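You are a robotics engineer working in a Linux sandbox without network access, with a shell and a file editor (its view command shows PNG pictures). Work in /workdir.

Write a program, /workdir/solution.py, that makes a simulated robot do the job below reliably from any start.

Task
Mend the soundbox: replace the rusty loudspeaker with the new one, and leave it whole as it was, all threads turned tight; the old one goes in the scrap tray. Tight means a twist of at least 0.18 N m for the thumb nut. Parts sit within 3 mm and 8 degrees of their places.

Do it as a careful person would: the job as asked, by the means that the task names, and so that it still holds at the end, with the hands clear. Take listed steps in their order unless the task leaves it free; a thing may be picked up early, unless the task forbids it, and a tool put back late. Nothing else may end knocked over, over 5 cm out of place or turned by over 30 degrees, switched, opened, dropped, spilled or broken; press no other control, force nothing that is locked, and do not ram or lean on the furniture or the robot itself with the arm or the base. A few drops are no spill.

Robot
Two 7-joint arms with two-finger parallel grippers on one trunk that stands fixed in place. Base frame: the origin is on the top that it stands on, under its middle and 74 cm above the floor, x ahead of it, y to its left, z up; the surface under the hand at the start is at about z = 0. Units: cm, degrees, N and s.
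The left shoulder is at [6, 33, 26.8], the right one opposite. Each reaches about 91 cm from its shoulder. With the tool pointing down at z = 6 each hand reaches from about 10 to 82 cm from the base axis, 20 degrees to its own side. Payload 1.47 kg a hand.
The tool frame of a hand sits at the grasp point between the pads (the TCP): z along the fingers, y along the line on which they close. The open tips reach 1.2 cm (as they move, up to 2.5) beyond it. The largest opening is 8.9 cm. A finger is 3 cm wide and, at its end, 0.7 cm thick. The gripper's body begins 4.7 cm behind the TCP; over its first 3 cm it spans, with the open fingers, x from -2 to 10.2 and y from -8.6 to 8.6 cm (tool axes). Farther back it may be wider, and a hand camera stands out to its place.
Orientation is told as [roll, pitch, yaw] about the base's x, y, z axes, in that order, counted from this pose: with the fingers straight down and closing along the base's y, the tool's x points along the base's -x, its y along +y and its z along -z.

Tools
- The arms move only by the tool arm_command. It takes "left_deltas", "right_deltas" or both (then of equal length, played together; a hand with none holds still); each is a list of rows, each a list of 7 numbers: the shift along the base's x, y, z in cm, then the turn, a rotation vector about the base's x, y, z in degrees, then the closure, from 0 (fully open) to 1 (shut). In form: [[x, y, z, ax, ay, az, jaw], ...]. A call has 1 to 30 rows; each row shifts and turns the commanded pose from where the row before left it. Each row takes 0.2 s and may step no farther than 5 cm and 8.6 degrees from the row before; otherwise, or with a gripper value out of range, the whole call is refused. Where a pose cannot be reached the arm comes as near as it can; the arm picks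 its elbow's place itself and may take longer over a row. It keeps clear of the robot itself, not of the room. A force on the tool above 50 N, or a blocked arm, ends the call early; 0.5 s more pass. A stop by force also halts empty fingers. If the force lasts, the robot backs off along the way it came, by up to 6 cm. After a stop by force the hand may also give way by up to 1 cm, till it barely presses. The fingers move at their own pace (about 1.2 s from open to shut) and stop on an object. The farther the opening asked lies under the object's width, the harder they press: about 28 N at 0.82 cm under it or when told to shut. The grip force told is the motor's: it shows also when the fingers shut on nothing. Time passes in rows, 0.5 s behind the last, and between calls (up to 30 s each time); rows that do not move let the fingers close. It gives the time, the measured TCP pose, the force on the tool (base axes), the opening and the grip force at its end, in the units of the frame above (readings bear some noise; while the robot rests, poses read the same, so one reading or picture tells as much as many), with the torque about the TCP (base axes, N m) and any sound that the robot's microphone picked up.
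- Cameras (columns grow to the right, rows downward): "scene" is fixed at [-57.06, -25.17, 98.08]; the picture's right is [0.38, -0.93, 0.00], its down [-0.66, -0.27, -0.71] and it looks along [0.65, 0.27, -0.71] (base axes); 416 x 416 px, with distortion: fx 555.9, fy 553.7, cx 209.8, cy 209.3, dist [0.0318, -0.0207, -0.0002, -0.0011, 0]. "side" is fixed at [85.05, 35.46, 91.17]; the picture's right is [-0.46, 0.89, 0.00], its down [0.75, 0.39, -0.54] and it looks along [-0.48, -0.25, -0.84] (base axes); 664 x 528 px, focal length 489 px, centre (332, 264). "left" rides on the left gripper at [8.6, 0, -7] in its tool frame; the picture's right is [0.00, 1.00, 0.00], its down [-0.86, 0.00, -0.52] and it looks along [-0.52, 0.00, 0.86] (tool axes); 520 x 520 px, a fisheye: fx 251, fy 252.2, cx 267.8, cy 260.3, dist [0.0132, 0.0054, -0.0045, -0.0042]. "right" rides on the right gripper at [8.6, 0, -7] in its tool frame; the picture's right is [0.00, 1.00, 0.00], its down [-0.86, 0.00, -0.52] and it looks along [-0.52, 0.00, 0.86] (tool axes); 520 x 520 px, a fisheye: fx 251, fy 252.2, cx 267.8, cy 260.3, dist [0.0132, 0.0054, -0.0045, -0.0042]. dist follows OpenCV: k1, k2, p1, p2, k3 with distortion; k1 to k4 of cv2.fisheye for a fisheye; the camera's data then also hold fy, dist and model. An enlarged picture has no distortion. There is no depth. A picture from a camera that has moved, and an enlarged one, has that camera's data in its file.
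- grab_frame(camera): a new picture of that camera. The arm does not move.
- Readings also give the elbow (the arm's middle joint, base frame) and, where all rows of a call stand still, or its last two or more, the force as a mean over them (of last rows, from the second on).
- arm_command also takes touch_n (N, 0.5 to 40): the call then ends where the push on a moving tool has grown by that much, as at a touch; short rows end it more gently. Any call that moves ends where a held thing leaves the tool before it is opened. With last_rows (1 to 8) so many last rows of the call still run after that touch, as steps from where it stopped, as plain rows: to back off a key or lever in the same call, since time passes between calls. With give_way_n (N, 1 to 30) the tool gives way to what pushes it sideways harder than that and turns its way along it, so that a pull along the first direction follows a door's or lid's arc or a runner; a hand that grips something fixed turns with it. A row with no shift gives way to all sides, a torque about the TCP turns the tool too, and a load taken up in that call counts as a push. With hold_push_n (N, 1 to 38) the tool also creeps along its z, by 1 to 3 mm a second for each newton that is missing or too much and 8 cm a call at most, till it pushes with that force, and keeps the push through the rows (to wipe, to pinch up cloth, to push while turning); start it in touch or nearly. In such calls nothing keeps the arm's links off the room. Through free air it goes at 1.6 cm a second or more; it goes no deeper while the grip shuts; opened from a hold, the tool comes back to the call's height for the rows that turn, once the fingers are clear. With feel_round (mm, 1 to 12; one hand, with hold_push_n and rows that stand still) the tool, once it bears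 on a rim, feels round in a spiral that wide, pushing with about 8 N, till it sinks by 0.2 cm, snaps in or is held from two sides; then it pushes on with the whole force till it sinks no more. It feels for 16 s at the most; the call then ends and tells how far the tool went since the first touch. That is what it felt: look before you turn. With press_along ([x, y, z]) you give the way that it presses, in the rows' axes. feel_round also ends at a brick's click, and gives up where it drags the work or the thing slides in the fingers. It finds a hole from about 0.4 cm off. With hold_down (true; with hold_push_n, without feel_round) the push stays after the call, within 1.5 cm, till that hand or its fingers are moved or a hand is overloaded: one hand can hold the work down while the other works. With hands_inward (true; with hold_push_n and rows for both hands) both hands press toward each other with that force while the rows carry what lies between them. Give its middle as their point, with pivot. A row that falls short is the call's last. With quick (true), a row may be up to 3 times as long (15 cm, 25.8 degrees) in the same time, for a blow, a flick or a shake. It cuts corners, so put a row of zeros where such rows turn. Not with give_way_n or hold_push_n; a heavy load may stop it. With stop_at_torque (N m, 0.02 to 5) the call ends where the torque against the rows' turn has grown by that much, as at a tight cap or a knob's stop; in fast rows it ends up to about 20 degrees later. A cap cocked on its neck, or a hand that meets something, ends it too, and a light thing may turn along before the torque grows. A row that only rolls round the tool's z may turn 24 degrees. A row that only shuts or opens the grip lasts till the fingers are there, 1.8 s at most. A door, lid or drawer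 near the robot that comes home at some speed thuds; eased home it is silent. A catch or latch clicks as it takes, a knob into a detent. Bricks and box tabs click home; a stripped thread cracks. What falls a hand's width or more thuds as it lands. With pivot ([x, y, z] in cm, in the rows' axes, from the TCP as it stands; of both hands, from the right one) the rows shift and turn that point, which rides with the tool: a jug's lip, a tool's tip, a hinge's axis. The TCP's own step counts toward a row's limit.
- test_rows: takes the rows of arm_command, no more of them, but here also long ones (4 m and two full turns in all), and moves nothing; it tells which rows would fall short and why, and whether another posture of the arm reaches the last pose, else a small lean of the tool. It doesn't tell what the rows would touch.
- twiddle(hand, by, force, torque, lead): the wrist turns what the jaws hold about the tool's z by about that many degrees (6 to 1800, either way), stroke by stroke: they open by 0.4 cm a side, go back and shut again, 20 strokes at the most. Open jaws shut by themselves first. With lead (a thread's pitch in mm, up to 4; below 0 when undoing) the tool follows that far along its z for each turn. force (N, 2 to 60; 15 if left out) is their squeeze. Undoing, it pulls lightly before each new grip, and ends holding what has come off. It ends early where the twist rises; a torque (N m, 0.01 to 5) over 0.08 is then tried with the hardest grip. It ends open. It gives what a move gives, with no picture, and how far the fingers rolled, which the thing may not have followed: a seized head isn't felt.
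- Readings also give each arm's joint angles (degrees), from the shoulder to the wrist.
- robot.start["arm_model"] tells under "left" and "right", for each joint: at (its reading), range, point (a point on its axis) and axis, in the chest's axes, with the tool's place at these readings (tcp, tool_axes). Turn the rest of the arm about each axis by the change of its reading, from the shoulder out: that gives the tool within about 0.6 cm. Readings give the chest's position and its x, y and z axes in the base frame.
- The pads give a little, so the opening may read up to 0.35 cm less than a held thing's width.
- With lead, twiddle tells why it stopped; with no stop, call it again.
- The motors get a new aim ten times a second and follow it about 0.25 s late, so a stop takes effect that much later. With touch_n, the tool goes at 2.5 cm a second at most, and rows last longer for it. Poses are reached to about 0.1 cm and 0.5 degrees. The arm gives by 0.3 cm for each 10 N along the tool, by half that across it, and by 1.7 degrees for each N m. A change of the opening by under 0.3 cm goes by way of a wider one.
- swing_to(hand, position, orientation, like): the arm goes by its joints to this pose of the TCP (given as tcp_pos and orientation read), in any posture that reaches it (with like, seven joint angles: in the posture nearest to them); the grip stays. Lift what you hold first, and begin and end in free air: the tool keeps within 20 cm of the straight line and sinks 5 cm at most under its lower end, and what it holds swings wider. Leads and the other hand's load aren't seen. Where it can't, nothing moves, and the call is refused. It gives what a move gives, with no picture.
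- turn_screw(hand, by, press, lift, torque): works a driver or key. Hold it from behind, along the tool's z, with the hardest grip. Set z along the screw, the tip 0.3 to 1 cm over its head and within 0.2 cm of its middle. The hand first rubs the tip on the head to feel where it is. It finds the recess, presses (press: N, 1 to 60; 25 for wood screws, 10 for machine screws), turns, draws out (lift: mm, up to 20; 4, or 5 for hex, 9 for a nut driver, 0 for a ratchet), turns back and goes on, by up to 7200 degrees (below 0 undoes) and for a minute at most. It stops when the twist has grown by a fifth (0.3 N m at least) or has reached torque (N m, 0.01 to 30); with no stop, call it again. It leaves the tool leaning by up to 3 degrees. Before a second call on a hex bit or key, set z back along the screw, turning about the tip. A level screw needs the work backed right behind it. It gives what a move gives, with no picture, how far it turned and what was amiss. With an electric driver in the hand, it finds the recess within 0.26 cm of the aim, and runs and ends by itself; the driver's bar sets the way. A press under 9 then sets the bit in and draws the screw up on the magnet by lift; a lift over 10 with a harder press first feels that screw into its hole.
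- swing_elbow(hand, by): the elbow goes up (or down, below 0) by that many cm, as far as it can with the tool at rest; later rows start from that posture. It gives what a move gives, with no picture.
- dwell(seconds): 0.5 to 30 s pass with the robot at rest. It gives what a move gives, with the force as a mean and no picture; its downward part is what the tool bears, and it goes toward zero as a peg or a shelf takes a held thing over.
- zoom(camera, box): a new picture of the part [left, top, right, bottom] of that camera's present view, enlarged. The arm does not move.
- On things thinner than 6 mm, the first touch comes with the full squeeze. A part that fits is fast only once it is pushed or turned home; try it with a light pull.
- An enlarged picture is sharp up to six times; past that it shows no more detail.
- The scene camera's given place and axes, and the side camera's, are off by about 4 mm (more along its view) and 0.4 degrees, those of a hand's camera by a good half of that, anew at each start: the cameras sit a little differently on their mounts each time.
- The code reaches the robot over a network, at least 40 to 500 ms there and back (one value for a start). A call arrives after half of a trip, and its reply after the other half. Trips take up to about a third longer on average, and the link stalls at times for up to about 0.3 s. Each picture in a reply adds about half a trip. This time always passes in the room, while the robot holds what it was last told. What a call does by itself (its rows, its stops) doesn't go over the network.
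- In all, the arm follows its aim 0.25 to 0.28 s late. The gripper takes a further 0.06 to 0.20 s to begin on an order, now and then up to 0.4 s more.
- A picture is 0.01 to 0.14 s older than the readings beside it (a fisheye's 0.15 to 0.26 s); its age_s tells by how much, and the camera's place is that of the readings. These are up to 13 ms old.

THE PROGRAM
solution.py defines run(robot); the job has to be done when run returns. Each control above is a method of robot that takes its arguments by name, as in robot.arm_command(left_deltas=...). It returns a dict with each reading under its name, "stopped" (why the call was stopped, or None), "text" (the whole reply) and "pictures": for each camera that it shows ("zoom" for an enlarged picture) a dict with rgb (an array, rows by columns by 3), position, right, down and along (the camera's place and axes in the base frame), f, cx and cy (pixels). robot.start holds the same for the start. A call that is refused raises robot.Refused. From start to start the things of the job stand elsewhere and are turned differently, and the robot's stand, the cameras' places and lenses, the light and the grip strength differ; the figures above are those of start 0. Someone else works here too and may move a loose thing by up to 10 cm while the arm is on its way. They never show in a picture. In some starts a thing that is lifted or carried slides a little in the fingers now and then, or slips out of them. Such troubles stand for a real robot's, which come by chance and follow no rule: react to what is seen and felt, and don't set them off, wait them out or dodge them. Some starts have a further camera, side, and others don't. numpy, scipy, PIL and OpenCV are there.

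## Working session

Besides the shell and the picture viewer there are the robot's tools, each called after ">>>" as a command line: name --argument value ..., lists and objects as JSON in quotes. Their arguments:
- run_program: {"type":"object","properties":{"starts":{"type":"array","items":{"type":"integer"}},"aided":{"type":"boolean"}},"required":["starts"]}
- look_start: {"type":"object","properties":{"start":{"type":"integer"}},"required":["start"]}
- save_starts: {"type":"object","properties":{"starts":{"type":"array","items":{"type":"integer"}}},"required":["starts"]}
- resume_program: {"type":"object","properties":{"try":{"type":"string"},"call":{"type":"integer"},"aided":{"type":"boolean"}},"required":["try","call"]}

Start 0 reads:
time: 0.0
left_tcp_pos: [39.44, 32.56, 30.27]
left_orientation: [0.0, 0.0, 0.0]
left_wrist_force: [0.2, -0.6, -0.1]
left_torque: [-0.02, 0.04, 0.0]
left_finger_gap: 8.85
left_grip_force: 0.1
left_joint angles: [-39.3, -34.1, 30.7, 130.6, 16.9, 80.0, 163.9]
left_elbow: [-2.07, 22.64, 53.3]
right_tcp_pos: [45.4, -8.93, 24.79]
right_orientation: [0.0, 0.0, 0.0]
right_wrist_force: [0.0, 0.6, 0.1]
right_torque: [0.04, 0.01, 0.0]
right_finger_gap: 8.9
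right_grip_force: 0.0
right_joint angles: [25.7, -2.2, 5.7, 116.1, 0.2, 66.1, -148.8]
right_elbow: [9.55, -30.53, 56.09]
chest position: [0.0, -0.02, 26.79]
chest axes: [[1.0, 0.0, 0.0], [0.0, 1.0, 0.0], [0.0, 0.0, 1.0]]
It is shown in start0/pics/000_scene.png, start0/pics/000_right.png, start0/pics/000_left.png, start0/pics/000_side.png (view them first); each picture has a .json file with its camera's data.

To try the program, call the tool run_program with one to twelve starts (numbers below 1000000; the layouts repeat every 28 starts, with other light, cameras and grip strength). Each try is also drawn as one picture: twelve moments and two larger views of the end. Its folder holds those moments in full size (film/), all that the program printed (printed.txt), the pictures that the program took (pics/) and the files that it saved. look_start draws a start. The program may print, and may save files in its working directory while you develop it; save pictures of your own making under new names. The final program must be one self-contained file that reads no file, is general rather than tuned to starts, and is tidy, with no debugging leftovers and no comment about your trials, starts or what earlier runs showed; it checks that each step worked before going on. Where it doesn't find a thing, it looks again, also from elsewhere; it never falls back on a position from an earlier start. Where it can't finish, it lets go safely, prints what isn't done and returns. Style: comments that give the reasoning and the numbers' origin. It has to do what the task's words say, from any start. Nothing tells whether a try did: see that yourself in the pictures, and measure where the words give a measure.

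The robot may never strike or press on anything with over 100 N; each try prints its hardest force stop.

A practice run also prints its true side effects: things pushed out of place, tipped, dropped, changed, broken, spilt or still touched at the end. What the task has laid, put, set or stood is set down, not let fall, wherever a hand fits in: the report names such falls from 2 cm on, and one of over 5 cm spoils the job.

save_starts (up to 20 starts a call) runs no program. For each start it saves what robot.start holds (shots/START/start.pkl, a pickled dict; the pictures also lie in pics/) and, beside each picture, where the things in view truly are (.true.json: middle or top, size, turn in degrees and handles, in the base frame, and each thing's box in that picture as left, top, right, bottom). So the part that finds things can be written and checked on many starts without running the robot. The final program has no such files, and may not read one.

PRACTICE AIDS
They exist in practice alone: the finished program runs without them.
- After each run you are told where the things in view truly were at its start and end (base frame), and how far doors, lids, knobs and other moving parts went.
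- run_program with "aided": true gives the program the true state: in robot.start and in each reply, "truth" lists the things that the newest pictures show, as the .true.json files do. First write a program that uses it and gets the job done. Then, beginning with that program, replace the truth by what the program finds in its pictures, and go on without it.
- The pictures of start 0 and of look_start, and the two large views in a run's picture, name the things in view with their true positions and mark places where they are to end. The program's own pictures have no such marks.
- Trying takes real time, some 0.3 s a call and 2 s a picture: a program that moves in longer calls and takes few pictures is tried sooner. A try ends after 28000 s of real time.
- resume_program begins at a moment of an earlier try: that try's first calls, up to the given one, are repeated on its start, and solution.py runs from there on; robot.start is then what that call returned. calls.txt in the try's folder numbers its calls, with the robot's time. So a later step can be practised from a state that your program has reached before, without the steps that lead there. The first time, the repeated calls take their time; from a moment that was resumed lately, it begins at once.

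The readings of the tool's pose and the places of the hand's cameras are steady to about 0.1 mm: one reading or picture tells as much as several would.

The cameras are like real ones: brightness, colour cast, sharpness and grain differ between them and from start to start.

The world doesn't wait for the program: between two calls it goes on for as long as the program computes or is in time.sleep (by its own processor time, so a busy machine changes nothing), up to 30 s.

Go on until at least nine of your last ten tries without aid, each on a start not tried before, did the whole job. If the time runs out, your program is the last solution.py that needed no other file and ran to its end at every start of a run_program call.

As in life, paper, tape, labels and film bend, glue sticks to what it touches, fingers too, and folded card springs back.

```bash
cd /workdir; ls -laR . | head -60; for f in start0/pics/*.json; do echo $f; cat $f; echo; done; nproc; free -g; python3 -c "import numpy,scipy,cv2,PIL,sys;print(sys.version,numpy.__version__,scipy.__version__,cv2.__version__,PIL.__version__)"; pip list 2>/dev/null
```

```text
.:
total 16
drwxr-xr-x  4 agent agent 4096 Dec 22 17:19 .
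drwxr-xr-x 22 root  root  4096 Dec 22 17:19 ..
drwxr-xr-x  2 agent agent 4096 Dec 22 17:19 pics
drwxr-xr-x  3 agent agent 4096 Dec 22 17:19 start0

./pics:
total 8
drwxr-xr-x 2 agent agent 4096 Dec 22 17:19 .
drwxr-xr-x 4 agent agent 4096 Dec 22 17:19 ..

./start0:
total 12
drwxr-xr-x 3 agent agent 4096 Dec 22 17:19 .
drwxr-xr-x 4 agent agent 4096 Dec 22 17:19 ..
drwxr-xr-x 2 agent agent 4096 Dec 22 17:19 pics

./start0/pics:
total 1312
drwxr-xr-x 2 agent agent   4096 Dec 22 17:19 .
drwxr-xr-x 3 agent agent   4096 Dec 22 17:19 ..
-rw-r--r-- 1 agent agent    268 Jan  1  1970 000_left.json
-rw-r--r-- 1 agent agent 305978 Jan  1  1970 000_left.png
-rw-r--r-- 1 agent agent    265 Jan  1  1970 000_right.json
-rw-r--r-- 1 agent agent 320360 Jan  1  1970 000_right.png
-rw-r--r-- 1 agent agent    277 Jan  1  1970 000_scene.json
-rw-r--r-- 1 agent agent 233117 Jan  1  1970 000_scene.png
-rw-r--r-- 1 agent agent    192 Jan  1  1970 000_side.json
-rw-r--r-- 1 agent agent 451012 Jan  1  1970 000_side.png
start0/pics/000_left.json
{"position": [30.95, 32.43, 37.35], "right": [-0.0015, 1.0, 0.0003], "down": [0.8559, 0.0012, 0.5172], "along": [0.5172, 0.001, -0.8559], "f": 251.0, "cx": 267.8, "cy": 260.3, "fy": 252.2, "dist": [0.0132, 0.0054, -0.0045, -0.0042], "model": "fisheye", "age_s": 0.235}
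start0/pics/000_right.json
{"position": [36.82, -8.9, 31.82], "right": [-0.0015, 1.0, 0.0], "down": [0.8558, 0.0012, 0.5174], "along": [0.5174, 0.0008, -0.8558], "f": 251.0, "cx": 267.8, "cy": 260.3, "fy": 252.2, "dist": [0.0132, 0.0054, -0.0045, -0.0042], "model": "fisheye", "age_s": 0.162}
start0/pics/000_scene.json
{"position": [-57.06, -25.17, 98.08], "right": [0.3781, -0.9257, 0.0], "down": [-0.6559, -0.2679, -0.7057], "along": [0.6533, 0.2668, -0.7086], "f": 555.9, "cx": 209.8, "cy": 209.3, "fy": 553.7, "dist": [0.0318, -0.0207, -0.0002, -0.0011, 0], "model": "radial", "age_s": 0.106}
start0/pics/000_side.json
{"position": [85.05, 35.46, 91.17], "right": [-0.4589, 0.8885, 0.0], "down": [0.7501, 0.3874, -0.536], "along": [-0.4762, -0.246, -0.8442], "f": 489.0, "cx": 332.0, "cy": 264.0, "age_s": 0.11}
2
               total        used        free      shared  buff/cache   available
Mem:               3           0           3           0           0           3
Swap:              0           0           0
3.13.15 (main, Aug  5 2026, 12:25:43) [GCC 15.3.0] 2.3.5 1.16.1 4.12.0 12.3.0
```

View /workdir/start0/pics/000_scene.png

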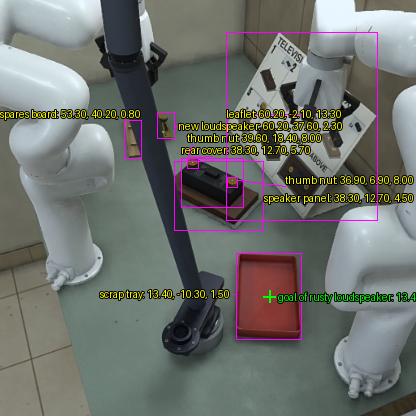

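View /workdir/start0/pics/000_right.png

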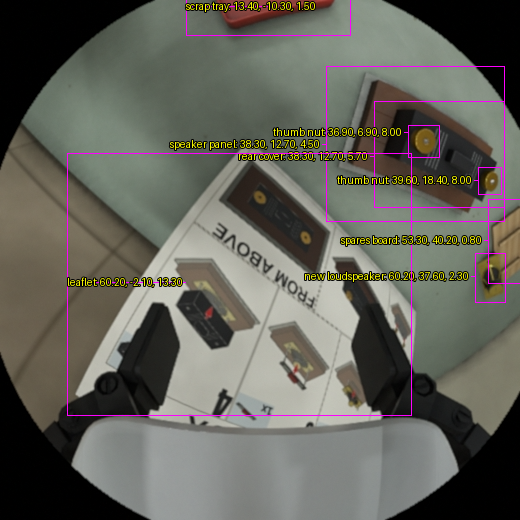

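View /workdir/start0/pics/000_left.png

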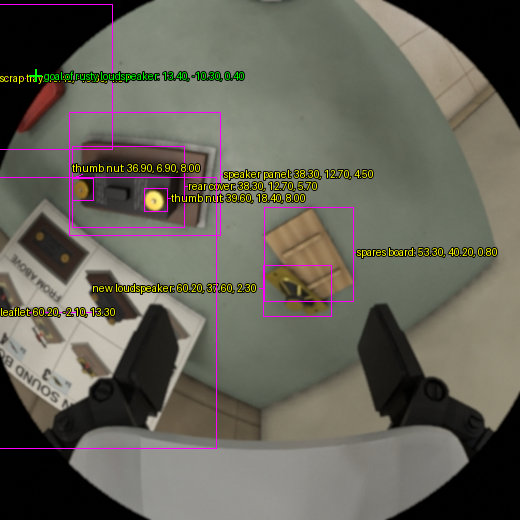

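View /workdir/start0/pics/000_side.png

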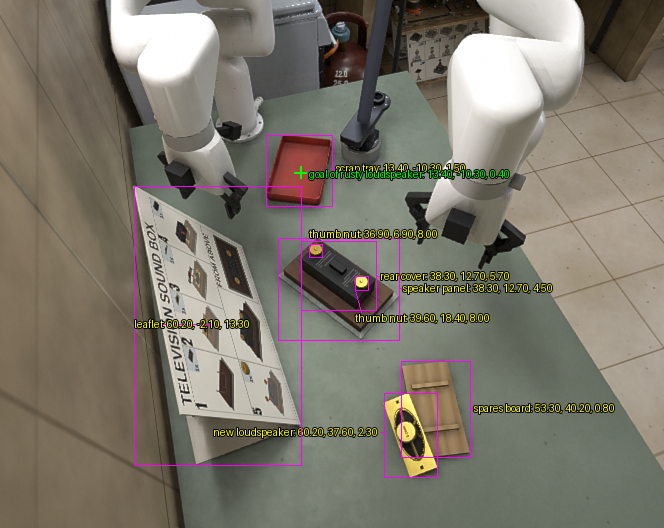

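>>> save_starts --starts '[0,1,2,3,4,5,6,7,8,9,10,11,12,13]'

```text
shots/0: start.pkl, pics/000_scene.true.json, pics/000_right.true.json, pics/000_left.true.json, pics/000_side.true.json
shots/1: start.pkl, pics/000_scene.true.json, pics/000_right.true.json, pics/000_left.true.json, pics/000_side.true.json
shots/2: start.pkl, pics/000_scene.true.json, pics/000_right.true.json, pics/000_left.true.json, pics/000_side.true.json
shots/3: start.pkl, pics/000_scene.true.json, pics/000_right.true.json, pics/000_left.true.json, pics/000_side.true.json
shots/4: start.pkl, pics/000_scene.true.json, pics/000_right.true.json, pics/000_left.true.json, pics/000_side.true.json
shots/5: start.pkl, pics/000_scene.true.json, pics/000_right.true.json, pics/000_left.true.json, pics/000_side.true.json
shots/6: start.pkl, pics/000_scene.true.json, pics/000_right.true.json, pics/000_left.true.json, pics/000_side.true.json
shots/7: start.pkl, pics/000_scene.true.json, pics/000_right.true.json, pics/000_left.true.json, pics/000_side.true.json
shots/8: start.pkl, pics/000_scene.true.json, pics/000_right.true.json, pics/000_left.true.json, pics/000_side.true.json
shots/9: start.pkl, pics/000_scene.true.json, pics/000_right.true.json, pics/000_left.true.json, pics/000_side.true.json
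shots/10: start.pkl, pics/000_scene.true.json, pics/000_right.true.json, pics/000_left.true.json, pics/000_side.true.json
shots/11: start.pkl, pics/000_scene.true.json, pics/000_right.true.json, pics/000_left.true.json, pics/000_side.true.json
shots/12: start.pkl, pics/000_scene.true.json, pics/000_right.true.json, pics/000_left.true.json, pics/000_side.true.json
shots/13: start.pkl, pics/000_scene.true.json, pics/000_right.true.json, pics/000_left.true.json, pics/000_side.true.json
```

>>> save_starts --starts '[14,15,16,17,18,19,20,21,22,23,24,25,26,27]'

```text
shots/14: start.pkl, pics/000_scene.true.json, pics/000_right.true.json, pics/000_left.true.json, pics/000_side.true.json
shots/15: start.pkl, pics/000_scene.true.json, pics/000_right.true.json, pics/000_left.true.json, pics/000_side.true.json
shots/16: start.pkl, pics/000_scene.true.json, pics/000_right.true.json, pics/000_left.true.json, pics/000_side.true.json
shots/17: start.pkl, pics/000_scene.true.json, pics/000_right.true.json, pics/000_left.true.json, pics/000_side.true.json
shots/18: start.pkl, pics/000_scene.true.json, pics/000_right.true.json, pics/000_left.true.json, pics/000_side.true.json
shots/19: start.pkl, pics/000_scene.true.json, pics/000_right.true.json, pics/000_left.true.json, pics/000_side.true.json
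shots/20: start.pkl, pics/000_scene.true.json, pics/000_right.true.json, pics/000_left.true.json, pics/000_side.true.json
shots/21: start.pkl, pics/000_scene.true.json, pics/000_right.true.json, pics/000_left.true.json, pics/000_side.true.json
shots/22: start.pkl, pics/000_scene.true.json, pics/000_right.true.json, pics/000_left.true.json, pics/000_side.true.json
shots/23: start.pkl, pics/000_scene.true.json, pics/000_right.true.json, pics/000_left.true.json, pics/000_side.true.json
shots/24: start.pkl, pics/000_scene.true.json, pics/000_right.true.json, pics/000_left.true.json, pics/000_side.true.json
shots/25: start.pkl, pics/000_scene.true.json, pics/000_right.true.json, pics/000_left.true.json, pics/000_side.true.json
shots/26: start.pkl, pics/000_scene.true.json, pics/000_right.true.json, pics/000_left.true.json, pics/000_side.true.json
shots/27: start.pkl, pics/000_scene.true.json, pics/000_right.true.json, pics/000_left.true.json, pics/000_side.true.json
```

```bash
cd /workdir; ls shots/0/pics shots/1/pics; cat shots/0/pics/000_side.true.json; echo; python3 -c "
import pickle
s=pickle.load(open('shots/0/start.pkl','rb'))
for k,v in s.items():
    if k=='pictures':
        for c,p in v.items(): print(c,{a:(b if a!='rgb' else b.shape) for a,b in p.items()})
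    else: print(k,repr(v))
"
```

```text
shots/0/pics:
000_left.json
000_left.png
000_left.true.json
000_right.json
000_right.png
000_right.true.json
000_scene.json
000_scene.png
000_scene.true.json
000_side.json
000_side.png
000_side.true.json

shots/1/pics:
000_left.json
000_left.png
000_left.true.json
000_right.json
000_right.png
000_right.true.json
000_scene.json
000_scene.png
000_scene.true.json
000_side.json
000_side.png
000_side.true.json
{"time_s": 0.0, "things": [{"name": "speaker panel", "centre": [38.3, 12.7, 4.5], "size": [23.0, 13.0, 9.0], "yaw": -103.0, "tilt": 0, "foot_top_z": [0.0, 9.0], "box": [278, 238, 399, 340]}, {"name": "new loudspeaker", "centre": [60.2, 37.6, 2.3], "size": [13.4, 5.0, 3.1], "yaw": -136.0, "tilt": 21, "foot_top_z": [0.0, 4.7], "box": [384, 393, 437, 477]}, {"name": "rear cover", "centre": [38.3, 12.7, 5.7], "size": [14.6, 5.9, 5.8], "yaw": -103.0, "tilt": 0, "foot_top_z": [2.8, 8.7], "box": [301, 241, 376, 310]}, {"name": "thumb nut", "centre": [39.6, 18.4, 8.0], "size": [2.6, 2.6, 1.5], "yaw": -103.0, "tilt": 0, "foot_top_z": [7.3, 8.8], "box": [355, 276, 368, 290]}, {"name": "thumb nut", "centre": [36.9, 6.9, 8.0], "size": [2.6, 2.6, 1.5], "yaw": -103.0, "tilt": 0, "foot_top_z": [7.3, 8.8], "box": [309, 244, 322, 257]}, {"name": "pod scrap", "top": [13.4, -10.3, 0.4], "size": [19.4, 12.4], "yaw": -161.0}, {"name": "leaflet", "centre": [60.2, -2.1, 13.3], "size": [42.0, 19.3, 26.5], "yaw": -132.0, "tilt": 0, "foot_top_z": [0.0, 26.5], "box": [134, 186, 301, 465]}, {"name": "spares board", "centre": [53.3, 40.2, 0.8], "size": [17.0, 9.0, 1.6], "yaw": -147.0, "tilt": 0, "foot_top_z": [0.0, 1.6], "box": [401, 361, 470, 457]}, {"name": "scrap tray", "centre": [13.4, -10.3, 1.5], "size": [20.0, 13.0, 3.0], "yaw": -161.0, "tilt": 0, "foot_top_z":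 [0.0, 3.0], "box": [266, 135, 332, 206]}]}
stopped None
text 'time: 0.0\nleft_tcp_pos: [39.44, 32.56, 30.27]\nleft_orientation: [0.0, 0.0, 0.0]\nleft_wrist_force: [0.2, -0.6, -0.1]\nleft_torque: [-0.02, 0.04, 0.0]\nleft_finger_gap: 8.85\nleft_grip_force: 0.1\nleft_joint angles: [-39.3, -34.1, 30.7, 130.6, 16.9, 80.0, 163.9]\nleft_elbow: [-2.07, 22.64, 53.3]\nright_tcp_pos: [45.4, -8.93, 24.79]\nright_orientation: [0.0, 0.0, 0.0]\nright_wrist_force: [0.0, 0.6, 0.1]\nright_torque: [0.04, 0.01, 0.0]\nright_finger_gap: 8.9\nright_grip_force: 0.0\nright_joint angles: [25.7, -2.2, 5.7, 116.1, 0.2, 66.1, -148.8]\nright_elbow: [9.55, -30.53, 56.09]\nchest position: [0.0, -0.02, 26.79]\nchest axes: [[1.0, 0.0, 0.0], [0.0, 1.0, 0.0], [0.0, 0.0, 1.0]]'
time 0.0
left_tcp_pos [39.44, 32.56, 30.27]
left_orientation [0.0, 0.0, 0.0]
left_wrist_force [0.2, -0.6, -0.1]
left_torque [-0.02, 0.04, 0.0]
left_finger_gap 8.85
left_grip_force 0.1
left_joint angles [-39.3, -34.1, 30.7, 130.6, 16.9, 80.0, 163.9]
left_elbow [-2.07, 22.64, 53.3]
right_tcp_pos [45.4, -8.93, 24.79]
right_orientation [0.0, 0.0, 0.0]
right_wrist_force [0.0, 0.6, 0.1]
right_torque [0.04, 0.01, 0.0]
right_finger_gap 8.9
right_grip_force 0.0
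right_joint angles [25.7, -2.2, 5.7, 116.1, 0.2, 66.1, -148.8]
right_elbow [9.55, -30.53, 56.09]
chest position [0.0, -0.02, 26.79]
chest axes [[1.0, 0.0, 0.0], [0.0, 1.0, 0.0], [0.0, 0.0, 1.0]]
scene {'position': array([-57.06, -25.17,  98.08]), 'right': array([ 0.3781, -0.9257,  0.    ]), 'down': array([-0.6559, -0.2679, -0.7057]), 'along': array([ 0.6533,  0.2668, -0.7086]), 'f': 555.9, 'cx': 209.8, 'cy': 209.3, 'fy': 553.7, 'dist': array([ 0.0318, -0.0207, -0.0002, -0.0011,  0.    ]), 'model': 'radial', 'age_s': 0.106, 'rgb': (416, 416, 3)}
right {'position': array([36.82, -8.9 , 31.82]), 'right': array([-0.0015,  1.    ,  0.    ]), 'down': array([0.8558, 0.0012, 0.5174]), 'along': array([ 5.174e-01,  8.000e-04, -8.558e-01]), 'f': 251.0, 'cx': 267.8, 'cy': 260.3, 'fy': 252.2, 'dist': array([ 0.0132,  0.0054, -0.0045, -0.0042]), 'model': 'fisheye', 'age_s': 0.162, 'rgb': (520, 520, 3)}
left {'position': array([30.95, 32.43, 37.35]), 'right': array([-1.5e-03,  1.0e+00,  3.0e-04]), 'down': array([0.8559, 0.0012, 0.5172]), 'along': array([ 0.5172,  0.001 , -0.8559]), 'f': 251.0, 'cx': 267.8, 'cy': 260.3, 'fy': 252.2, 'dist': array([ 0.0132,  0.0054, -0.0045, -0.0042]), 'model': 'fisheye', 'age_s': 0.235, 'rgb': (520, 520, 3)}
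side {'position': array([85.05, 35.46, 91.17]), 'right': array([-0.4589,  0.8885,  0.    ]), 'down': array([ 0.7501,  0.3874, -0.536 ]), 'along': array([-0.4762, -0.246 , -0.8442]), 'f': 489.0, 'cx': 332.0, 'cy': 264.0, 'age_s': 0.11, 'rgb': (528, 664, 3)}
arm_model {'left': {'at': [-39.3, -34.09, 30.72, 130.62, 16.91, 80.02, 163.88], 'range': [[-175.0, 175.0], [-116.0, 118.0], [-175.0, 175.0], [-3.0, 181.0], [-175.0, 175.0], [-95.0, 178.0], [-175.0, 175.0]], 'point': [[6.0, 33.0, 0.0], [6.0, 33.0, 0.0], [-6.71, 22.6, 24.27], [-2.12, 22.89, 26.8], [32.15, 30.44, 28.16], [32.15, 30.44, 28.16], [39.45, 32.55, 18.46]], 'axis': [[0.0, 0.0, -1.0], [-0.6333, 0.7739, 0.0], [0.4338, 0.355, -0.8281], [-0.2171, 0.9332, 0.2863], [-0.9462, -0.2733, 0.1735], [-0.2775, 0.9607, -0.0001], [0.0001, 0.0001, 1.0]], 'slides': [False, False, False, False, False, False, False], 'tcp': [39.45, 32.55, 3.48], 'tool_axes': [[-1.0, 0.0001, 0.0001], [0.0001, 1.0, -0.0001], [-0.0001, -0.0001, -1.0]]}, 'right': {'at': [25.68, -2.19, 5.66, 116.11, 0.23, 66.06, -148.76], 'range': [[-175.0, 175.0], [-116.0, 118.0], [-175.0, 175.0], [-3.0, 181.0], [-175.0, 175.0], [-95.0, 178.0], [-175.0, 175.0]], 'point': [[6.0, -33.0, 0.0], [6.0, -33.0, 0.0], [4.99, -33.48, 29.28], [9.47, -30.76, 29.48], [38.91, -12.86, 22.67], [38.91, -12.86, 22.67], [45.41, -8.92, 12.97]], 'axis': [[0.0, 0.0, 1.0], [-0.4333, 0.9013, 0.0], [-0.0344, -0.0165, 0.9993], [-0.52, 0.8542, -0.0038], [0.7815, 0.474, -0.4057], [-0.5186, 0.855, -0.0001], [0.0001, -0.0001, -1.0]], 'slides': [False, False, False, False, False, False, False], 'tcp': [45.41, -8.92, -2.01], 'tool_axes': [[-1.0, 0.0, -0.0001], [0.0, 1.0, -0.0001], [0.0001, -0.0001, -1.0]]}}
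```

```bash
cd /workdir; cat > ls_truth.py <<'E'
import json,glob,pickle,sys
for s in map(int,sys.argv[1:]):
    th={}
    for f in sorted(glob.glob(f'shots/{s}/pics/*.true.json')):
        for t in json.load(open(f))['things']:
            th[(t['name'],tuple(t.get('centre',t.get('top'))))]=t
    st=pickle.load(open(f'shots/{s}/start.pkl','rb'))
    print('==',s,list(st['pictures']),st['left_tcp_pos'],st['right_tcp_pos'],st['chest position'], st['pictures']['scene']['position'])
    for k in sorted(th):
        t=th[k]
        if t['name']=='pod scrap':continue
        print('   ',t['name'],t.get('centre'),t['size'],t['yaw'],t.get('tilt'),t.get('foot_top_z'))
E
python3 ls_truth.py $(seq 0 27)
```

```text
== 0 ['scene', 'right', 'left', 'side'] [39.44, 32.56, 30.27] [45.4, -8.93, 24.79] [0.0, -0.02, 26.79] [-57.06 -25.17  98.08]
    leaflet [60.2, -2.1, 13.3] [42.0, 19.3, 26.5] -132.0 0 [0.0, 26.5]
    new loudspeaker [60.2, 37.6, 2.3] [13.4, 5.0, 3.1] -136.0 21 [0.0, 4.7]
    rear cover [38.3, 12.7, 5.7] [14.6, 5.9, 5.8] -103.0 0 [2.8, 8.7]
    scrap tray [13.4, -10.3, 1.5] [20.0, 13.0, 3.0] -161.0 0 [0.0, 3.0]
    spares board [53.3, 40.2, 0.8] [17.0, 9.0, 1.6] -147.0 0 [0.0, 1.6]
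    speaker panel [38.3, 12.7, 4.5] [23.0, 13.0, 9.0] -103.0 0 [0.0, 9.0]
    thumb nut [36.9, 6.9, 8.0] [2.6, 2.6, 1.5] -103.0 0 [7.3, 8.8]
    thumb nut [39.6, 18.4, 8.0] [2.6, 2.6, 1.5] -103.0 0 [7.3, 8.8]
== 1 ['scene', 'right', 'left', 'side'] [39.77, 23.65, 27.97] [38.2, -8.7, 32.82] [-0.0, -0.0, 26.8] [-22.97  -6.44  87.29]
    leaflet [59.7, -0.5, 13.3] [42.0, 19.3, 26.5] -132.0 0 [0.0, 26.5]
    new loudspeaker [57.4, 30.5, 1.6] [13.4, 5.0, 3.1] -66.0 0 [0.0, 3.1]
    rear cover [40.1, 11.6, 5.7] [14.6, 5.9, 5.8] -115.0 0 [2.8, 8.7]
    scrap tray [13.2, -10.5, 1.5] [20.0, 13.0, 3.0] -160.0 0 [0.0, 3.0]
    spares board [49.4, 39.5, 0.8] [17.0, 9.0, 1.6] -123.0 0 [0.0, 1.6]
    speaker panel [40.1, 11.6, 4.5] [23.0, 13.0, 9.0] -115.0 0 [0.0, 9.0]
    thumb nut [37.6, 6.2, 8.0] [2.6, 2.6, 1.5] -115.0 0 [7.3, 8.8]
    thumb nut [42.5, 16.9, 8.0] [2.6, 2.6, 1.5] -115.0 0 [7.3, 8.8]
== 2 ['scene', 'right', 'left', 'side'] [45.1, 28.62, 24.81] [38.84, -4.97, 33.89] [0.01, -0.0, 26.79] [-97.05 -22.47 107.79]
    leaflet [55.6, -6.1, 13.3] [42.0, 19.3, 26.5] -135.0 0 [0.0, 26.5]
    new loudspeaker [63.0, 29.7, 2.1] [13.4, 5.0, 3.1] 165.0 4 [0.0, 4.1]
    rear cover [40.8, 9.4, 5.7] [14.6, 5.9, 5.8] -153.0 0 [2.8, 8.7]
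    scrap tray [19.4, -7.0, 1.5] [20.0, 13.0, 3.0] -154.0 0 [0.0, 3.0]
    spares board [54.2, 32.6, 0.8] [17.0, 9.0, 1.6] -127.0 0 [0.0, 1.6]
    speaker panel [40.8, 9.4, 4.5] [23.0, 13.0, 9.0] -153.0 0 [0.0, 9.0]
    thumb nut [35.6, 6.7, 8.0] [2.6, 2.6, 1.5] -153.0 0 [7.3, 8.8]
    thumb nut [46.1, 12.0, 8.0] [2.6, 2.6, 1.5] -153.0 0 [7.3, 8.8]
== 3 ['scene', 'right', 'left', 'side'] [32.22, 50.05, 26.1] [53.02, 0.58, 24.95] [0.0, 0.01, 26.79] [-80.64   5.75  82.3 ]
    leaflet [50.7, -9.2, 13.3] [42.0, 19.3, 26.5] -131.0 0 [0.0, 26.5]
    new loudspeaker [56.2, 24.2, 2.0] [13.4, 5.0, 3.1] -22.0 11 [0.0, 4.0]
    rear cover [26.2, 18.1, 5.7] [14.6, 5.9, 5.8] -83.0 0 [2.8, 8.7]
    spares board [56.3, 36.2, 0.8] [17.0, 9.0, 1.6] -124.0 0 [0.0, 1.6]
    speaker panel [26.2, 18.1, 4.5] [23.0, 13.0, 9.0] -83.0 0 [0.0, 9.0]
    thumb nut [25.5, 24.0, 8.0] [2.6, 2.6, 1.5] -83.0 0 [7.3, 8.8]
    thumb nut [26.9, 12.3, 8.0] [2.6, 2.6, 1.5] -83.0 0 [7.3, 8.8]
== 4 ['scene', 'right', 'left', 'side'] [32.83, 42.63, 35.53] [46.25, 1.24, 25.55] [0.01, 0.01, 26.8] [-58.99  -3.98 152.01]
    leaflet [54.7, -8.0, 13.3] [42.0, 19.3, 26.5] -134.0 0 [0.0, 26.5]
    new loudspeaker [62.0, 33.8, 2.1] [13.4, 5.0, 3.1] -128.0 5 [0.0, 4.1]
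    rear cover [28.7, 17.0, 5.7] [14.6, 5.9, 5.8] -140.0 0 [2.8, 8.7]
    scrap tray [16.5, -5.2, 1.5] [20.0, 13.0, 3.0] -133.0 0 [0.0, 3.0]
    spares board [54.6, 40.5, 0.8] [17.0, 9.0, 1.6] -169.0 0 [0.0, 1.6]
    speaker panel [28.7, 17.0, 4.5] [23.0, 13.0, 9.0] -140.0 0 [0.0, 9.0]
    thumb nut [24.2, 13.2, 8.0] [2.6, 2.6, 1.5] -140.0 0 [7.3, 8.8]
    thumb nut [33.2, 20.8, 8.0] [2.6, 2.6, 1.5] -140.0 0 [7.3, 8.8]
== 5 ['scene', 'right', 'left', 'side'] [36.33, 51.27, 35.53] [38.71, 5.94, 29.49] [-0.01, -0.02, 26.8] [-48.8   -9.76  63.48]
    leaflet [52.7, 2.9, 13.3] [42.0, 19.3, 26.5] -129.0 0 [0.0, 26.5]
    new loudspeaker [50.4, 26.2, 1.6] [13.4, 5.0, 3.1] 65.0 0 [0.0, 3.1]
    rear cover [24.7, 20.2, 5.7] [14.6, 5.9, 5.8] -153.0 0 [2.8, 8.7]
    scrap tray [11.9, -9.7, 1.5] [20.0, 13.0, 3.0] -134.0 0 [0.0, 3.0]
    spares board [46.1, 37.9, 0.8] [17.0, 9.0, 1.6] -130.0 0 [0.0, 1.6]
    speaker panel [24.7, 20.2, 4.5] [23.0, 13.0, 9.0] -153.0 0 [0.0, 9.0]
    thumb nut [19.4, 17.5, 8.0] [2.6, 2.6, 1.5] -153.0 0 [7.3, 8.8]
    thumb nut [29.9, 22.8, 8.0] [2.6, 2.6, 1.5] -153.0 0 [7.3, 8.8]
== 6 ['scene', 'right', 'left', 'side'] [45.85, 43.76, 25.87] [46.28, 0.4, 25.28] [-0.01, -0.0, 26.8] [-32.94 -20.34  64.4 ]
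    leaflet [60.9, -0.5, 13.3] [42.0, 19.3, 26.5] -139.0 0 [0.0, 26.5]
    new loudspeaker [55.3, 38.2, 2.7] [13.4, 5.0, 3.1] -9.0 11 [0.2, 5.2]
    rear cover [33.5, 15.2, 5.7] [14.6, 5.9, 5.8] -164.0 0 [2.8, 8.7]
    scrap tray [18.1, -8.7, 1.5] [20.0, 13.0, 3.0] -155.0 0 [0.0, 3.0]
    spares board [48.4, 34.7, 0.8] [17.0, 9.0, 1.6] -126.0 0 [0.0, 1.6]
    speaker panel [33.5, 15.2, 4.5] [23.0, 13.0, 9.0] -164.0 0 [0.0, 9.0]
    thumb nut [27.9, 13.6, 8.0] [2.6, 2.6, 1.5] -164.0 0 [7.3, 8.8]
    thumb nut [39.2, 16.8, 8.0] [2.6, 2.6, 1.5] -164.0 0 [7.3, 8.8]
== 7 ['scene', 'right', 'left', 'side'] [36.2, 53.23, 35.54] [46.22, 2.36, 31.33] [0.01, -0.0, 26.81] [-67.78  -0.32 104.28]
    leaflet [50.6, -3.2, 13.3] [42.0, 19.3, 26.5] -139.0 0 [0.0, 26.5]
    new loudspeaker [42.8, 25.1, 2.0] [13.4, 5.0, 3.1] -139.0 7 [0.0, 3.9]
    rear cover [22.1, 15.3, 5.7] [14.6, 5.9, 5.8] -141.0 0 [2.8, 8.7]
    spares board [43.8, 34.8, 0.8] [17.0, 9.0, 1.6] -149.0 0 [0.0, 1.6]
    speaker panel [22.1, 15.3, 4.5] [23.0, 13.0, 9.0] -141.0 0 [0.0, 9.0]
    thumb nut [17.5, 11.5, 8.0] [2.6, 2.6, 1.5] -141.0 0 [7.3, 8.8]
    thumb nut [26.6, 19.0, 8.0] [2.6, 2.6, 1.5] -141.0 0 [7.3, 8.8]
== 8 ['scene', 'right', 'left', 'side'] [39.23, 32.74, 34.55] [45.96, -5.48, 27.3] [-0.0, 0.0, 26.81] [-25.12 -12.5   79.17]
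    leaflet [54.2, -8.8, 13.3] [42.0, 19.3, 26.5] -136.0 0 [0.0, 26.5]
    new loudspeaker [47.2, 10.9, 1.6] [13.4, 5.0, 3.1] -145.0 0 [0.0, 3.1]
    rear cover [34.7, 17.4, 5.7] [14.6, 5.9, 5.8] -137.0 0 [2.8, 8.7]
    scrap tray [18.3, -9.2, 1.5] [20.0, 13.0, 3.0] -155.0 0 [0.0, 3.0]
    spares board [51.5, 33.9, 0.8] [17.0, 9.0, 1.6] -136.0 0 [0.0, 1.6]
    speaker panel [34.7, 17.4, 4.5] [23.0, 13.0, 9.0] -137.0 0 [0.0, 9.0]
    thumb nut [30.4, 13.4, 8.0] [2.6, 2.6, 1.5] -137.0 0 [7.3, 8.8]
    thumb nut [39.0, 21.4, 8.0] [2.6, 2.6, 1.5] -137.0 0 [7.3, 8.8]
== 9 ['scene', 'right', 'left', 'side'] [33.51, 46.51, 35.52] [38.87, 4.68, 33.77] [-0.0, -0.01, 26.8] [-28.14 -22.88  75.8 ]
    leaflet [49.3, -4.1, 13.3] [42.0, 19.3, 26.5] -132.0 0 [0.0, 26.5]
    new loudspeaker [47.1, 43.2, 2.6] [13.4, 5.0, 3.1] 35.0 9 [0.0, 5.2]
    rear cover [22.9, 17.9, 5.7] [14.6, 5.9, 5.8] -160.0 0 [2.8, 8.7]
    scrap tray [14.0, -10.8, 1.5] [20.0, 13.0, 3.0] -129.0 0 [0.0, 3.0]
    spares board [41.1, 36.5, 0.8] [17.0, 9.0, 1.6] -162.0 0 [0.0, 1.6]
    speaker panel [22.9, 17.9, 4.5] [23.0, 13.0, 9.0] -160.0 0 [0.0, 9.0]
    thumb nut [17.4, 15.9, 8.0] [2.6, 2.6, 1.5] -160.0 0 [7.3, 8.8]
    thumb nut [28.5, 19.9, 8.0] [2.6, 2.6, 1.5] -160.0 0 [7.3, 8.8]
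== 10 ['scene', 'right', 'left', 'side'] [36.89, 27.94, 30.34] [39.07, -2.94, 30.06] [-0.01, -0.01, 26.81] [-9.02  1.19 79.43]
    leaflet [61.7, 24.8, 13.3] [42.0, 19.3, 26.5] -92.0 0 [0.0, 26.5]
    new loudspeaker [39.5, 41.0, 2.0] [13.4, 5.0, 3.1] -98.0 7 [0.0, 4.0]
    rear cover [38.1, 16.0, 5.7] [14.6, 5.9, 5.8] -62.0 0 [2.8, 8.7]
    scrap tray [48.1, -15.2, 1.5] [20.0, 13.0, 3.0] -120.0 0 [0.0, 3.0]
    spares board [33.1, 45.8, 0.8] [17.0, 9.0, 1.6] -108.0 0 [0.0, 1.6]
    speaker panel [38.1, 16.0, 4.5] [23.0, 13.0, 9.0] -62.0 0 [0.0, 9.0]
    thumb nut [35.3, 21.2, 8.0] [2.6, 2.6, 1.5] -62.0 0 [7.3, 8.8]
    thumb nut [40.9, 10.8, 8.0] [2.6, 2.6, 1.5] -62.0 0 [7.3, 8.8]
== 11 ['scene', 'right', 'left', 'side'] [36.89, 49.51, 35.54] [46.29, 0.49, 31.42] [-0.01, 0.02, 26.8] [-93.59  13.63 132.05]
    leaflet [50.6, 6.6, 13.3] [42.0, 19.3, 26.5] -131.0 0 [0.0, 26.5]
    new loudspeaker [46.2, 43.4, 3.2] [13.4, 5.0, 3.1] -171.0 0 [1.6, 4.7]
    rear cover [22.2, 20.2, 5.7] [14.6, 5.9, 5.8] -166.0 0 [2.8, 8.7]
    spares board [42.7, 42.1, 0.8] [17.0, 9.0, 1.6] -146.0 0 [0.0, 1.6]
    speaker panel [22.2, 20.2, 4.5] [23.0, 13.0, 9.0] -166.0 0 [0.0, 9.0]
    thumb nut [16.5, 18.7, 8.0] [2.6, 2.6, 1.5] -166.0 0 [7.3, 8.8]
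    thumb nut [27.9, 21.6, 8.0] [2.6, 2.6, 1.5] -166.0 0 [7.3, 8.8]
== 12 ['scene', 'right', 'left', 'side'] [46.27, -0.94, 26.24] [37.92, -51.64, 29.83] [-0.02, 0.01, 26.79] [ 32.18 -89.19  71.08]
    leaflet [50.9, -8.2, 13.3] [42.0, 19.3, 26.5] -94.0 0 [0.0, 26.5]
    new loudspeaker [25.6, 21.3, 2.8] [13.4, 5.0, 3.1] -110.0 11 [0.0, 5.6]
    rear cover [19.3, -13.2, 5.7] [14.6, 5.9, 5.8] -54.0 0 [2.8, 8.7]
    scrap tray [25.1, -47.2, 1.5] [20.0, 13.0, 3.0] -109.0 0 [0.0, 3.0]
    spares board [22.0, 16.0, 0.8] [17.0, 9.0, 1.6] -117.0 0 [0.0, 1.6]
    speaker panel [19.3, -13.2, 4.5] [23.0, 13.0, 9.0] -54.0 0 [0.0, 9.0]
    thumb nut [15.8, -8.4, 8.0] [2.6, 2.6, 1.5] -54.0 0 [7.3, 8.8]
    thumb nut [22.8, -17.9, 8.0] [2.6, 2.6, 1.5] -54.0 0 [7.3, 8.8]
== 13 ['scene', 'right', 'left', 'side'] [37.53, 35.49, 29.72] [39.03, -3.15, 28.09] [-0.02, -0.01, 26.78] [-31.23 -40.63 110.37]
    leaflet [61.5, 0.0, 13.3] [42.0, 19.3, 26.5] -135.0 0 [0.0, 26.5]
    new loudspeaker [56.8, 38.2, 2.9] [13.4, 5.0, 3.1] 13.0 12 [0.0, 5.8]
    rear cover [35.8, 15.8, 5.7] [14.6, 5.9, 5.8] -169.0 0 [2.8, 8.7]
    scrap tray [15.9, -10.7, 1.5] [20.0, 13.0, 3.0] -157.0 0 [0.0, 3.0]
    spares board [50.2, 35.8, 0.8] [17.0, 9.0, 1.6] -115.0 0 [0.0, 1.6]
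    speaker panel [35.8, 15.8, 4.5] [23.0, 13.0, 9.0] -169.0 0 [0.0, 9.0]
    thumb nut [30.1, 14.7, 8.0] [2.6, 2.6, 1.5] -169.0 0 [7.3, 8.8]
    thumb nut [41.6, 17.0, 8.0] [2.6, 2.6, 1.5] -169.0 0 [7.3, 8.8]
== 14 ['scene', 'right', 'left', 'side'] [37.21, 49.89, 31.75] [46.27, 0.72, 28.72] [0.02, 0.01, 26.81] [-43.96  -7.12  73.11]
    leaflet [48.7, 3.7, 13.3] [42.0, 19.3, 26.5] -136.0 0 [0.0, 26.5]
    new loudspeaker [50.2, 29.5, 2.1] [13.4, 5.0, 3.1] -156.0 5 [0.0, 4.3]
    rear cover [21.3, 18.9, 5.7] [14.6, 5.9, 5.8] -158.0 0 [2.8, 8.7]
    spares board [45.1, 37.7, 0.8] [17.0, 9.0, 1.6] -105.0 0 [0.0, 1.6]
    speaker panel [21.3, 18.9, 4.5] [23.0, 13.0, 9.0] -158.0 0 [0.0, 9.0]
    thumb nut [15.8, 16.6, 8.0] [2.6, 2.6, 1.5] -158.0 0 [7.3, 8.8]
    thumb nut [26.7, 21.1, 8.0] [2.6, 2.6, 1.5] -158.0 0 [7.3, 8.8]
== 15 ['scene', 'right', 'left', 'side'] [48.42, 41.21, 31.05] [38.96, -4.0, 31.95] [-0.02, 0.01, 26.8] [-24.32 -10.49  81.7 ]
    leaflet [50.4, -10.4, 13.3] [42.0, 19.3, 26.5] -131.0 0 [0.0, 26.5]
    new loudspeaker [58.0, 41.7, 2.4] [13.4, 5.0, 3.1] 160.0 11 [0.0, 4.8]
    rear cover [32.3, 16.6, 5.7] [14.6, 5.9, 5.8] -142.0 0 [2.8, 8.7]
    scrap tray [15.0, -8.3, 1.5] [20.0, 13.0, 3.0] -131.0 0 [0.0, 3.0]
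    spares board [50.6, 35.7, 0.8] [17.0, 9.0, 1.6] -157.0 0 [0.0, 1.6]
    speaker panel [32.3, 16.6, 4.5] [23.0, 13.0, 9.0] -142.0 0 [0.0, 9.0]
    thumb nut [27.7, 12.9, 8.0] [2.6, 2.6, 1.5] -142.0 0 [7.3, 8.8]
    thumb nut [37.0, 20.2, 8.0] [2.6, 2.6, 1.5] -142.0 0 [7.3, 8.8]
== 16 ['scene', 'right', 'left', 'side'] [40.76, 21.87, 25.79] [38.17, -8.79, 31.92] [-0.01, 0.0, 26.79] [-26.61 -10.39  71.2 ]
    leaflet [56.0, -5.9, 13.3] [42.0, 19.3, 26.5] -133.0 0 [0.0, 26.5]
    new loudspeaker [58.5, 31.0, 1.6] [13.4, 5.0, 3.1] 40.0 0 [0.0, 3.1]
    rear cover [42.1, 7.2, 5.7] [14.6, 5.9, 5.8] -135.0 0 [2.8, 8.7]
    scrap tray [21.3, -7.4, 1.5] [20.0, 13.0, 3.0] -144.0 0 [0.0, 3.0]
    spares board [42.4, 33.3, 0.8] [17.0, 9.0, 1.6] -107.0 0 [0.0, 1.6]
    speaker panel [42.1, 7.2, 4.5] [23.0, 13.0, 9.0] -135.0 0 [0.0, 9.0]
    thumb nut [38.0, 3.0, 8.0] [2.6, 2.6, 1.5] -135.0 0 [7.3, 8.8]
    thumb nut [46.2, 11.4, 8.0] [2.6, 2.6, 1.5] -135.0 0 [7.3, 8.8]
== 17 ['scene', 'right', 'left', 'side'] [43.95, 22.8, 32.34] [44.13, -13.95, 28.91] [-0.01, 0.0, 26.81] [39.85 74.32 58.4 ]
    leaflet [58.0, -5.1, 13.3] [42.0, 19.3, 26.5] -135.0 0 [0.0, 26.5]
    new loudspeaker [30.4, 18.5, 1.6] [13.4, 5.0, 3.1] -134.0 0 [0.0, 3.1]
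    rear cover [40.2, 4.5, 5.7] [14.6, 5.9, 5.8] -141.0 0 [2.8, 8.7]
    scrap tray [18.4, -8.1, 1.5] [20.0, 13.0, 3.0] -140.0 0 [0.0, 3.0]
    spares board [53.1, 32.2, 0.8] [17.0, 9.0, 1.6] -128.0 0 [0.0, 1.6]
    speaker panel [40.2, 4.5, 4.5] [23.0, 13.0, 9.0] -141.0 0 [0.0, 9.0]
    thumb nut [35.6, 0.8, 8.0] [2.6, 2.6, 1.5] -141.0 0 [7.3, 8.8]
    thumb nut [44.8, 8.2, 8.0] [2.6, 2.6, 1.5] -141.0 0 [7.3, 8.8]
== 18 ['scene', 'right', 'left', 'side'] [46.16, -3.3, 32.72] [39.25, -50.66, 35.01] [0.01, 0.01, 26.8] [ -6.02  -3.83 104.44]
    leaflet [47.8, 6.0, 13.3] [42.0, 19.3, 26.5] -96.0 0 [0.0, 26.5]
    new loudspeaker [21.4, 15.6, 2.6] [13.4, 5.0, 3.1] -91.0 9 [0.0, 5.2]
    rear cover [16.0, -10.3, 5.7] [14.6, 5.9, 5.8] -89.0 0 [2.8, 8.7]
    scrap tray [37.3, -35.2, 1.5] [20.0, 13.0, 3.0] -109.0 0 [0.0, 3.0]
    speaker panel [16.0, -10.3, 4.5] [23.0, 13.0, 9.0] -89.0 0 [0.0, 9.0]
    thumb nut [15.9, -4.4, 8.0] [2.6, 2.6, 1.5] -89.0 0 [7.3, 8.8]
    thumb nut [16.1, -16.2, 8.0] [2.6, 2.6, 1.5] -89.0 0 [7.3, 8.8]
== 19 ['scene', 'right', 'left', 'side'] [33.16, 48.88, 35.49] [46.27, 0.74, 33.42] [-0.0, 0.01, 26.8] [-76.42  -8.39  89.44]
    leaflet [50.9, -3.6, 13.3] [42.0, 19.3, 26.5] -139.0 0 [0.0, 26.5]
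    new loudspeaker [46.4, 29.5, 2.4] [13.4, 5.0, 3.1] 98.0 7 [0.0, 4.7]
    rear cover [21.7, 17.0, 5.7] [14.6, 5.9, 5.8] -154.0 0 [2.8, 8.7]
    spares board [40.7, 36.0, 0.8] [17.0, 9.0, 1.6] -140.0 0 [0.0, 1.6]
    speaker panel [21.7, 17.0, 4.5] [23.0, 13.0, 9.0] -154.0 0 [0.0, 9.0]
    thumb nut [16.4, 14.4, 8.0] [2.6, 2.6, 1.5] -154.0 0 [7.3, 8.8]
    thumb nut [27.1, 19.5, 8.0] [2.6, 2.6, 1.5] -154.0 0 [7.3, 8.8]
== 20 ['scene', 'right', 'left', 'side'] [38.8, -5.2, 29.13] [43.19, -47.35, 25.04] [0.01, 0.02, 26.81] [-29.37  20.88  85.64]
    leaflet [39.5, -3.7, 13.3] [42.0, 19.3, 26.5] -84.0 0 [0.0, 26.5]
    new loudspeaker [15.7, 19.6, 2.5] [13.4, 5.0, 3.1] -169.0 11 [0.0, 5.0]
    rear cover [15.4, -11.9, 5.7] [14.6, 5.9, 5.8] -94.0 0 [2.8, 8.7]
    scrap tray [22.0, -47.4, 1.5] [20.0, 13.0, 3.0] -60.0 0 [0.0, 3.0]
    spares board [11.9, 12.6, 0.8] [17.0, 9.0, 1.6] -104.0 0 [0.0, 1.6]
    speaker panel [15.4, -11.9, 4.5] [23.0, 13.0, 9.0] -94.0 0 [0.0, 9.0]
    thumb nut [15.0, -17.8, 8.0] [2.6, 2.6, 1.5] -94.0 0 [7.3, 8.8]
    thumb nut [15.8, -6.0, 8.0] [2.6, 2.6, 1.5] -94.0 0 [7.3, 8.8]
== 21 ['scene', 'right', 'left', 'side'] [38.74, 40.76, 32.12] [46.18, -2.69, 32.46] [0.0, 0.0, 26.78] [ -9.01 -22.91  85.3 ]
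    leaflet [54.0, -6.1, 13.3] [42.0, 19.3, 26.5] -135.0 0 [0.0, 26.5]
    new loudspeaker [59.4, 40.5, 2.5] [13.4, 5.0, 3.1] 178.0 8 [0.0, 5.0]
    rear cover [37.1, 16.8, 5.7] [14.6, 5.9, 5.8] -88.0 0 [2.8, 8.7]
    scrap tray [16.2, -8.0, 1.5] [20.0, 13.0, 3.0] -137.0 0 [0.0, 3.0]
    spares board [50.5, 37.1, 0.8] [17.0, 9.0, 1.6] -145.0 0 [0.0, 1.6]
    speaker panel [37.1, 16.8, 4.5] [23.0, 13.0, 9.0] -88.0 0 [0.0, 9.0]
    thumb nut [36.8, 22.7, 8.0] [2.6, 2.6, 1.5] -88.0 0 [7.3, 8.8]
    thumb nut [37.3, 10.9, 8.0] [2.6, 2.6, 1.5] -88.0 0 [7.3, 8.8]
== 22 ['scene', 'right', 'left', 'side'] [45.28, 28.29, 25.65] [39.03, -3.26, 28.76] [0.0, -0.01, 26.8] [-15.   -22.99  73.34]
    leaflet [54.9, -8.1, 13.3] [42.0, 19.3, 26.5] -135.0 0 [0.0, 26.5]
    new loudspeaker [52.6, 39.4, 2.4] [13.4, 5.0, 3.1] -35.0 0 [0.8, 3.9]
    rear cover [48.8, 13.4, 5.7] [14.6, 5.9, 5.8] -126.0 0 [2.8, 8.7]
    scrap tray [24.1, -5.8, 1.5] [20.0, 13.0, 3.0] -166.0 0 [0.0, 3.0]
    spares board [50.4, 40.5, 0.8] [17.0, 9.0, 1.6] -133.0 0 [0.0, 1.6]
    speaker panel [48.8, 13.4, 4.5] [23.0, 13.0, 9.0] -126.0 0 [0.0, 9.0]
    thumb nut [45.3, 8.6, 8.0] [2.6, 2.6, 1.5] -126.0 0 [7.3, 8.8]
    thumb nut [52.2, 18.2, 8.0] [2.6, 2.6, 1.5] -126.0 0 [7.3, 8.8]
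== 23 ['scene', 'right', 'left', 'side'] [46.11, 26.91, 24.76] [44.86, -11.42, 24.89] [0.01, -0.01, 26.8] [-23.15 -29.74  65.45]
    leaflet [54.6, -7.3, 13.3] [42.0, 19.3, 26.5] -133.0 0 [0.0, 26.5]
    new loudspeaker [54.4, 29.2, 1.6] [13.4, 5.0, 3.1] 6.0 0 [0.0, 3.1]
    rear cover [37.2, 9.0, 5.7] [14.6, 5.9, 5.8] -153.0 0 [2.8, 8.7]
    scrap tray [18.3, -8.6, 1.5] [20.0, 13.0, 3.0] -139.0 0 [0.0, 3.0]
    spares board [52.4, 41.1, 0.8] [17.0, 9.0, 1.6] -140.0 0 [0.0, 1.6]
    speaker panel [37.2, 9.0, 4.5] [23.0, 13.0, 9.0] -153.0 0 [0.0, 9.0]
    thumb nut [32.0, 6.3, 8.0] [2.6, 2.6, 1.5] -153.0 0 [7.3, 8.8]
    thumb nut [42.5, 11.7, 8.0] [2.6, 2.6, 1.5] -153.0 0 [7.3, 8.8]
== 24 ['scene', 'right', 'left', 'side'] [42.59, 34.7, 28.42] [38.94, -4.27, 32.93] [0.01, 0.01, 26.79] [-26.49 -27.14  78.39]
    leaflet [49.3, -5.2, 13.3] [42.0, 19.3, 26.5] -136.0 0 [0.0, 26.5]
    new loudspeaker [46.8, 25.2, 1.6] [13.4, 5.0, 3.1] 67.0 0 [0.0, 3.1]
    rear cover [31.5, 9.1, 5.7] [14.6, 5.9, 5.8] -108.0 0 [2.8, 8.7]
    spares board [44.3, 41.3, 0.8] [17.0, 9.0, 1.6] -129.0 0 [0.0, 1.6]
    speaker panel [31.5, 9.1, 4.5] [23.0, 13.0, 9.0] -108.0 0 [0.0, 9.0]
    thumb nut [29.7, 3.5, 8.0] [2.6, 2.6, 1.5] -108.0 0 [7.3, 8.8]
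    thumb nut [33.3, 14.7, 8.0] [2.6, 2.6, 1.5] -108.0 0 [7.3, 8.8]
== 25 ['scene', 'right', 'left', 'side'] [41.14, 42.44, 29.5] [38.61, -6.43, 31.22] [-0.01, 0.01, 26.81] [-30.02 -26.49  69.52]
    leaflet [61.1, 5.2, 13.3] [42.0, 19.3, 26.5] -147.0 0 [0.0, 26.5]
    new loudspeaker [54.0, 36.7, 3.2] [13.4, 5.0, 3.1] 60.0 0 [1.6, 4.7]
    rear cover [35.3, 15.6, 5.7] [14.6, 5.9, 5.8] -143.0 0 [2.8, 8.7]
    scrap tray [16.0, -11.9, 1.5] [20.0, 13.0, 3.0] -167.0 0 [0.0, 3.0]
    spares board [50.4, 33.8, 0.8] [17.0, 9.0, 1.6] -100.0 0 [0.0, 1.6]
    speaker panel [35.3, 15.6, 4.5] [23.0, 13.0, 9.0] -143.0 0 [0.0, 9.0]
    thumb nut [30.5, 12.1, 8.0] [2.6, 2.6, 1.5] -143.0 0 [7.3, 8.8]
    thumb nut [40.0, 19.1, 8.0] [2.6, 2.6, 1.5] -143.0 0 [7.3, 8.8]
== 26 ['scene', 'right', 'left', 'side'] [37.86, 26.66, 34.04] [46.0, -5.02, 34.74] [-0.02, -0.01, 26.79] [-45.14   2.57  65.1 ]
    leaflet [49.0, -5.6, 13.3] [42.0, 19.3, 26.5] -132.0 0 [0.0, 26.5]
    new loudspeaker [44.8, 42.7, 2.7] [13.4, 5.0, 3.1] 146.0 11 [0.6, 4.8]
    rear cover [30.8, 13.1, 5.7] [14.6, 5.9, 5.8] -170.0 0 [2.8, 8.7]
    spares board [41.9, 36.5, 0.8] [17.0, 9.0, 1.6] -121.0 0 [0.0, 1.6]
    speaker panel [30.8, 13.1, 4.5] [23.0, 13.0, 9.0] -170.0 0 [0.0, 9.0]
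    thumb nut [25.0, 12.1, 8.0] [2.6, 2.6, 1.5] -170.0 0 [7.3, 8.8]
    thumb nut [36.6, 14.1, 8.0] [2.6, 2.6, 1.5] -170.0 0 [7.3, 8.8]
== 27 ['scene', 'right', 'left', 'side'] [34.75, 53.84, 35.54] [46.22, 2.24, 26.6] [-0.02, 0.01, 26.79] [75.71 44.73 83.37]
    leaflet [54.1, -7.9, 13.3] [42.0, 19.3, 26.5] -136.0 0 [0.0, 26.5]
    new loudspeaker [56.4, 31.6, 2.6] [13.4, 5.0, 3.1] 139.0 10 [0.0, 5.3]
    rear cover [30.4, 20.7, 5.7] [14.6, 5.9, 5.8] -102.0 0 [2.8, 8.7]
    scrap tray [18.8, -8.0, 1.5] [20.0, 13.0, 3.0] -143.0 0 [0.0, 3.0]
    spares board [54.8, 38.8, 0.8] [17.0, 9.0, 1.6] -141.0 0 [0.0, 1.6]
    speaker panel [30.4, 20.7, 4.5] [23.0, 13.0, 9.0] -102.0 0 [0.0, 9.0]
    thumb nut [29.2, 14.9, 8.0] [2.6, 2.6, 1.5] -102.0 0 [7.3, 8.8]
    thumb nut [31.7, 26.4, 8.0] [2.6, 2.6, 1.5] -102.0 0 [7.3, 8.8]
```

```bash
cd /workdir; mkdir -p v; cat > mont.py <<'E'
import sys,pickle,numpy as np,cv2
cam=sys.argv[1]; out=sys.argv[2]; ss=list(map(int,sys.argv[3:]))
ims=[]
for s in ss:
    st=pickle.load(open(f'shots/{s}/start.pkl','rb'))
    im=st['pictures'][cam]['rgb'][:,:,::-1].copy()
    im=cv2.resize(im,(500,int(500*im.shape[0]/im.shape[1])),interpolation=cv2.INTER_AREA)
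    im=np.vstack([im,np.zeros((max(0,500-im.shape[0]),500,3),np.uint8)])[:500]
    cv2.putText(im,str(s),(5,25),0,0.8,(0,255,255),2); ims.append(im)
while len(ims)%4: ims.append(np.zeros_like(ims[0]))
cv2.imwrite(out,np.vstack([np.hstack(ims[i:i+4]) for i in range(0,len(ims),4)]))
E
python3 mont.py side v/a.png 1 2 3 6 10 12 17 18 20 22 25 27; python3 mont.py scene v/b.png 1 2 3 6 10 12 17 18 20 22 25 27
```

```text
(no output)
```

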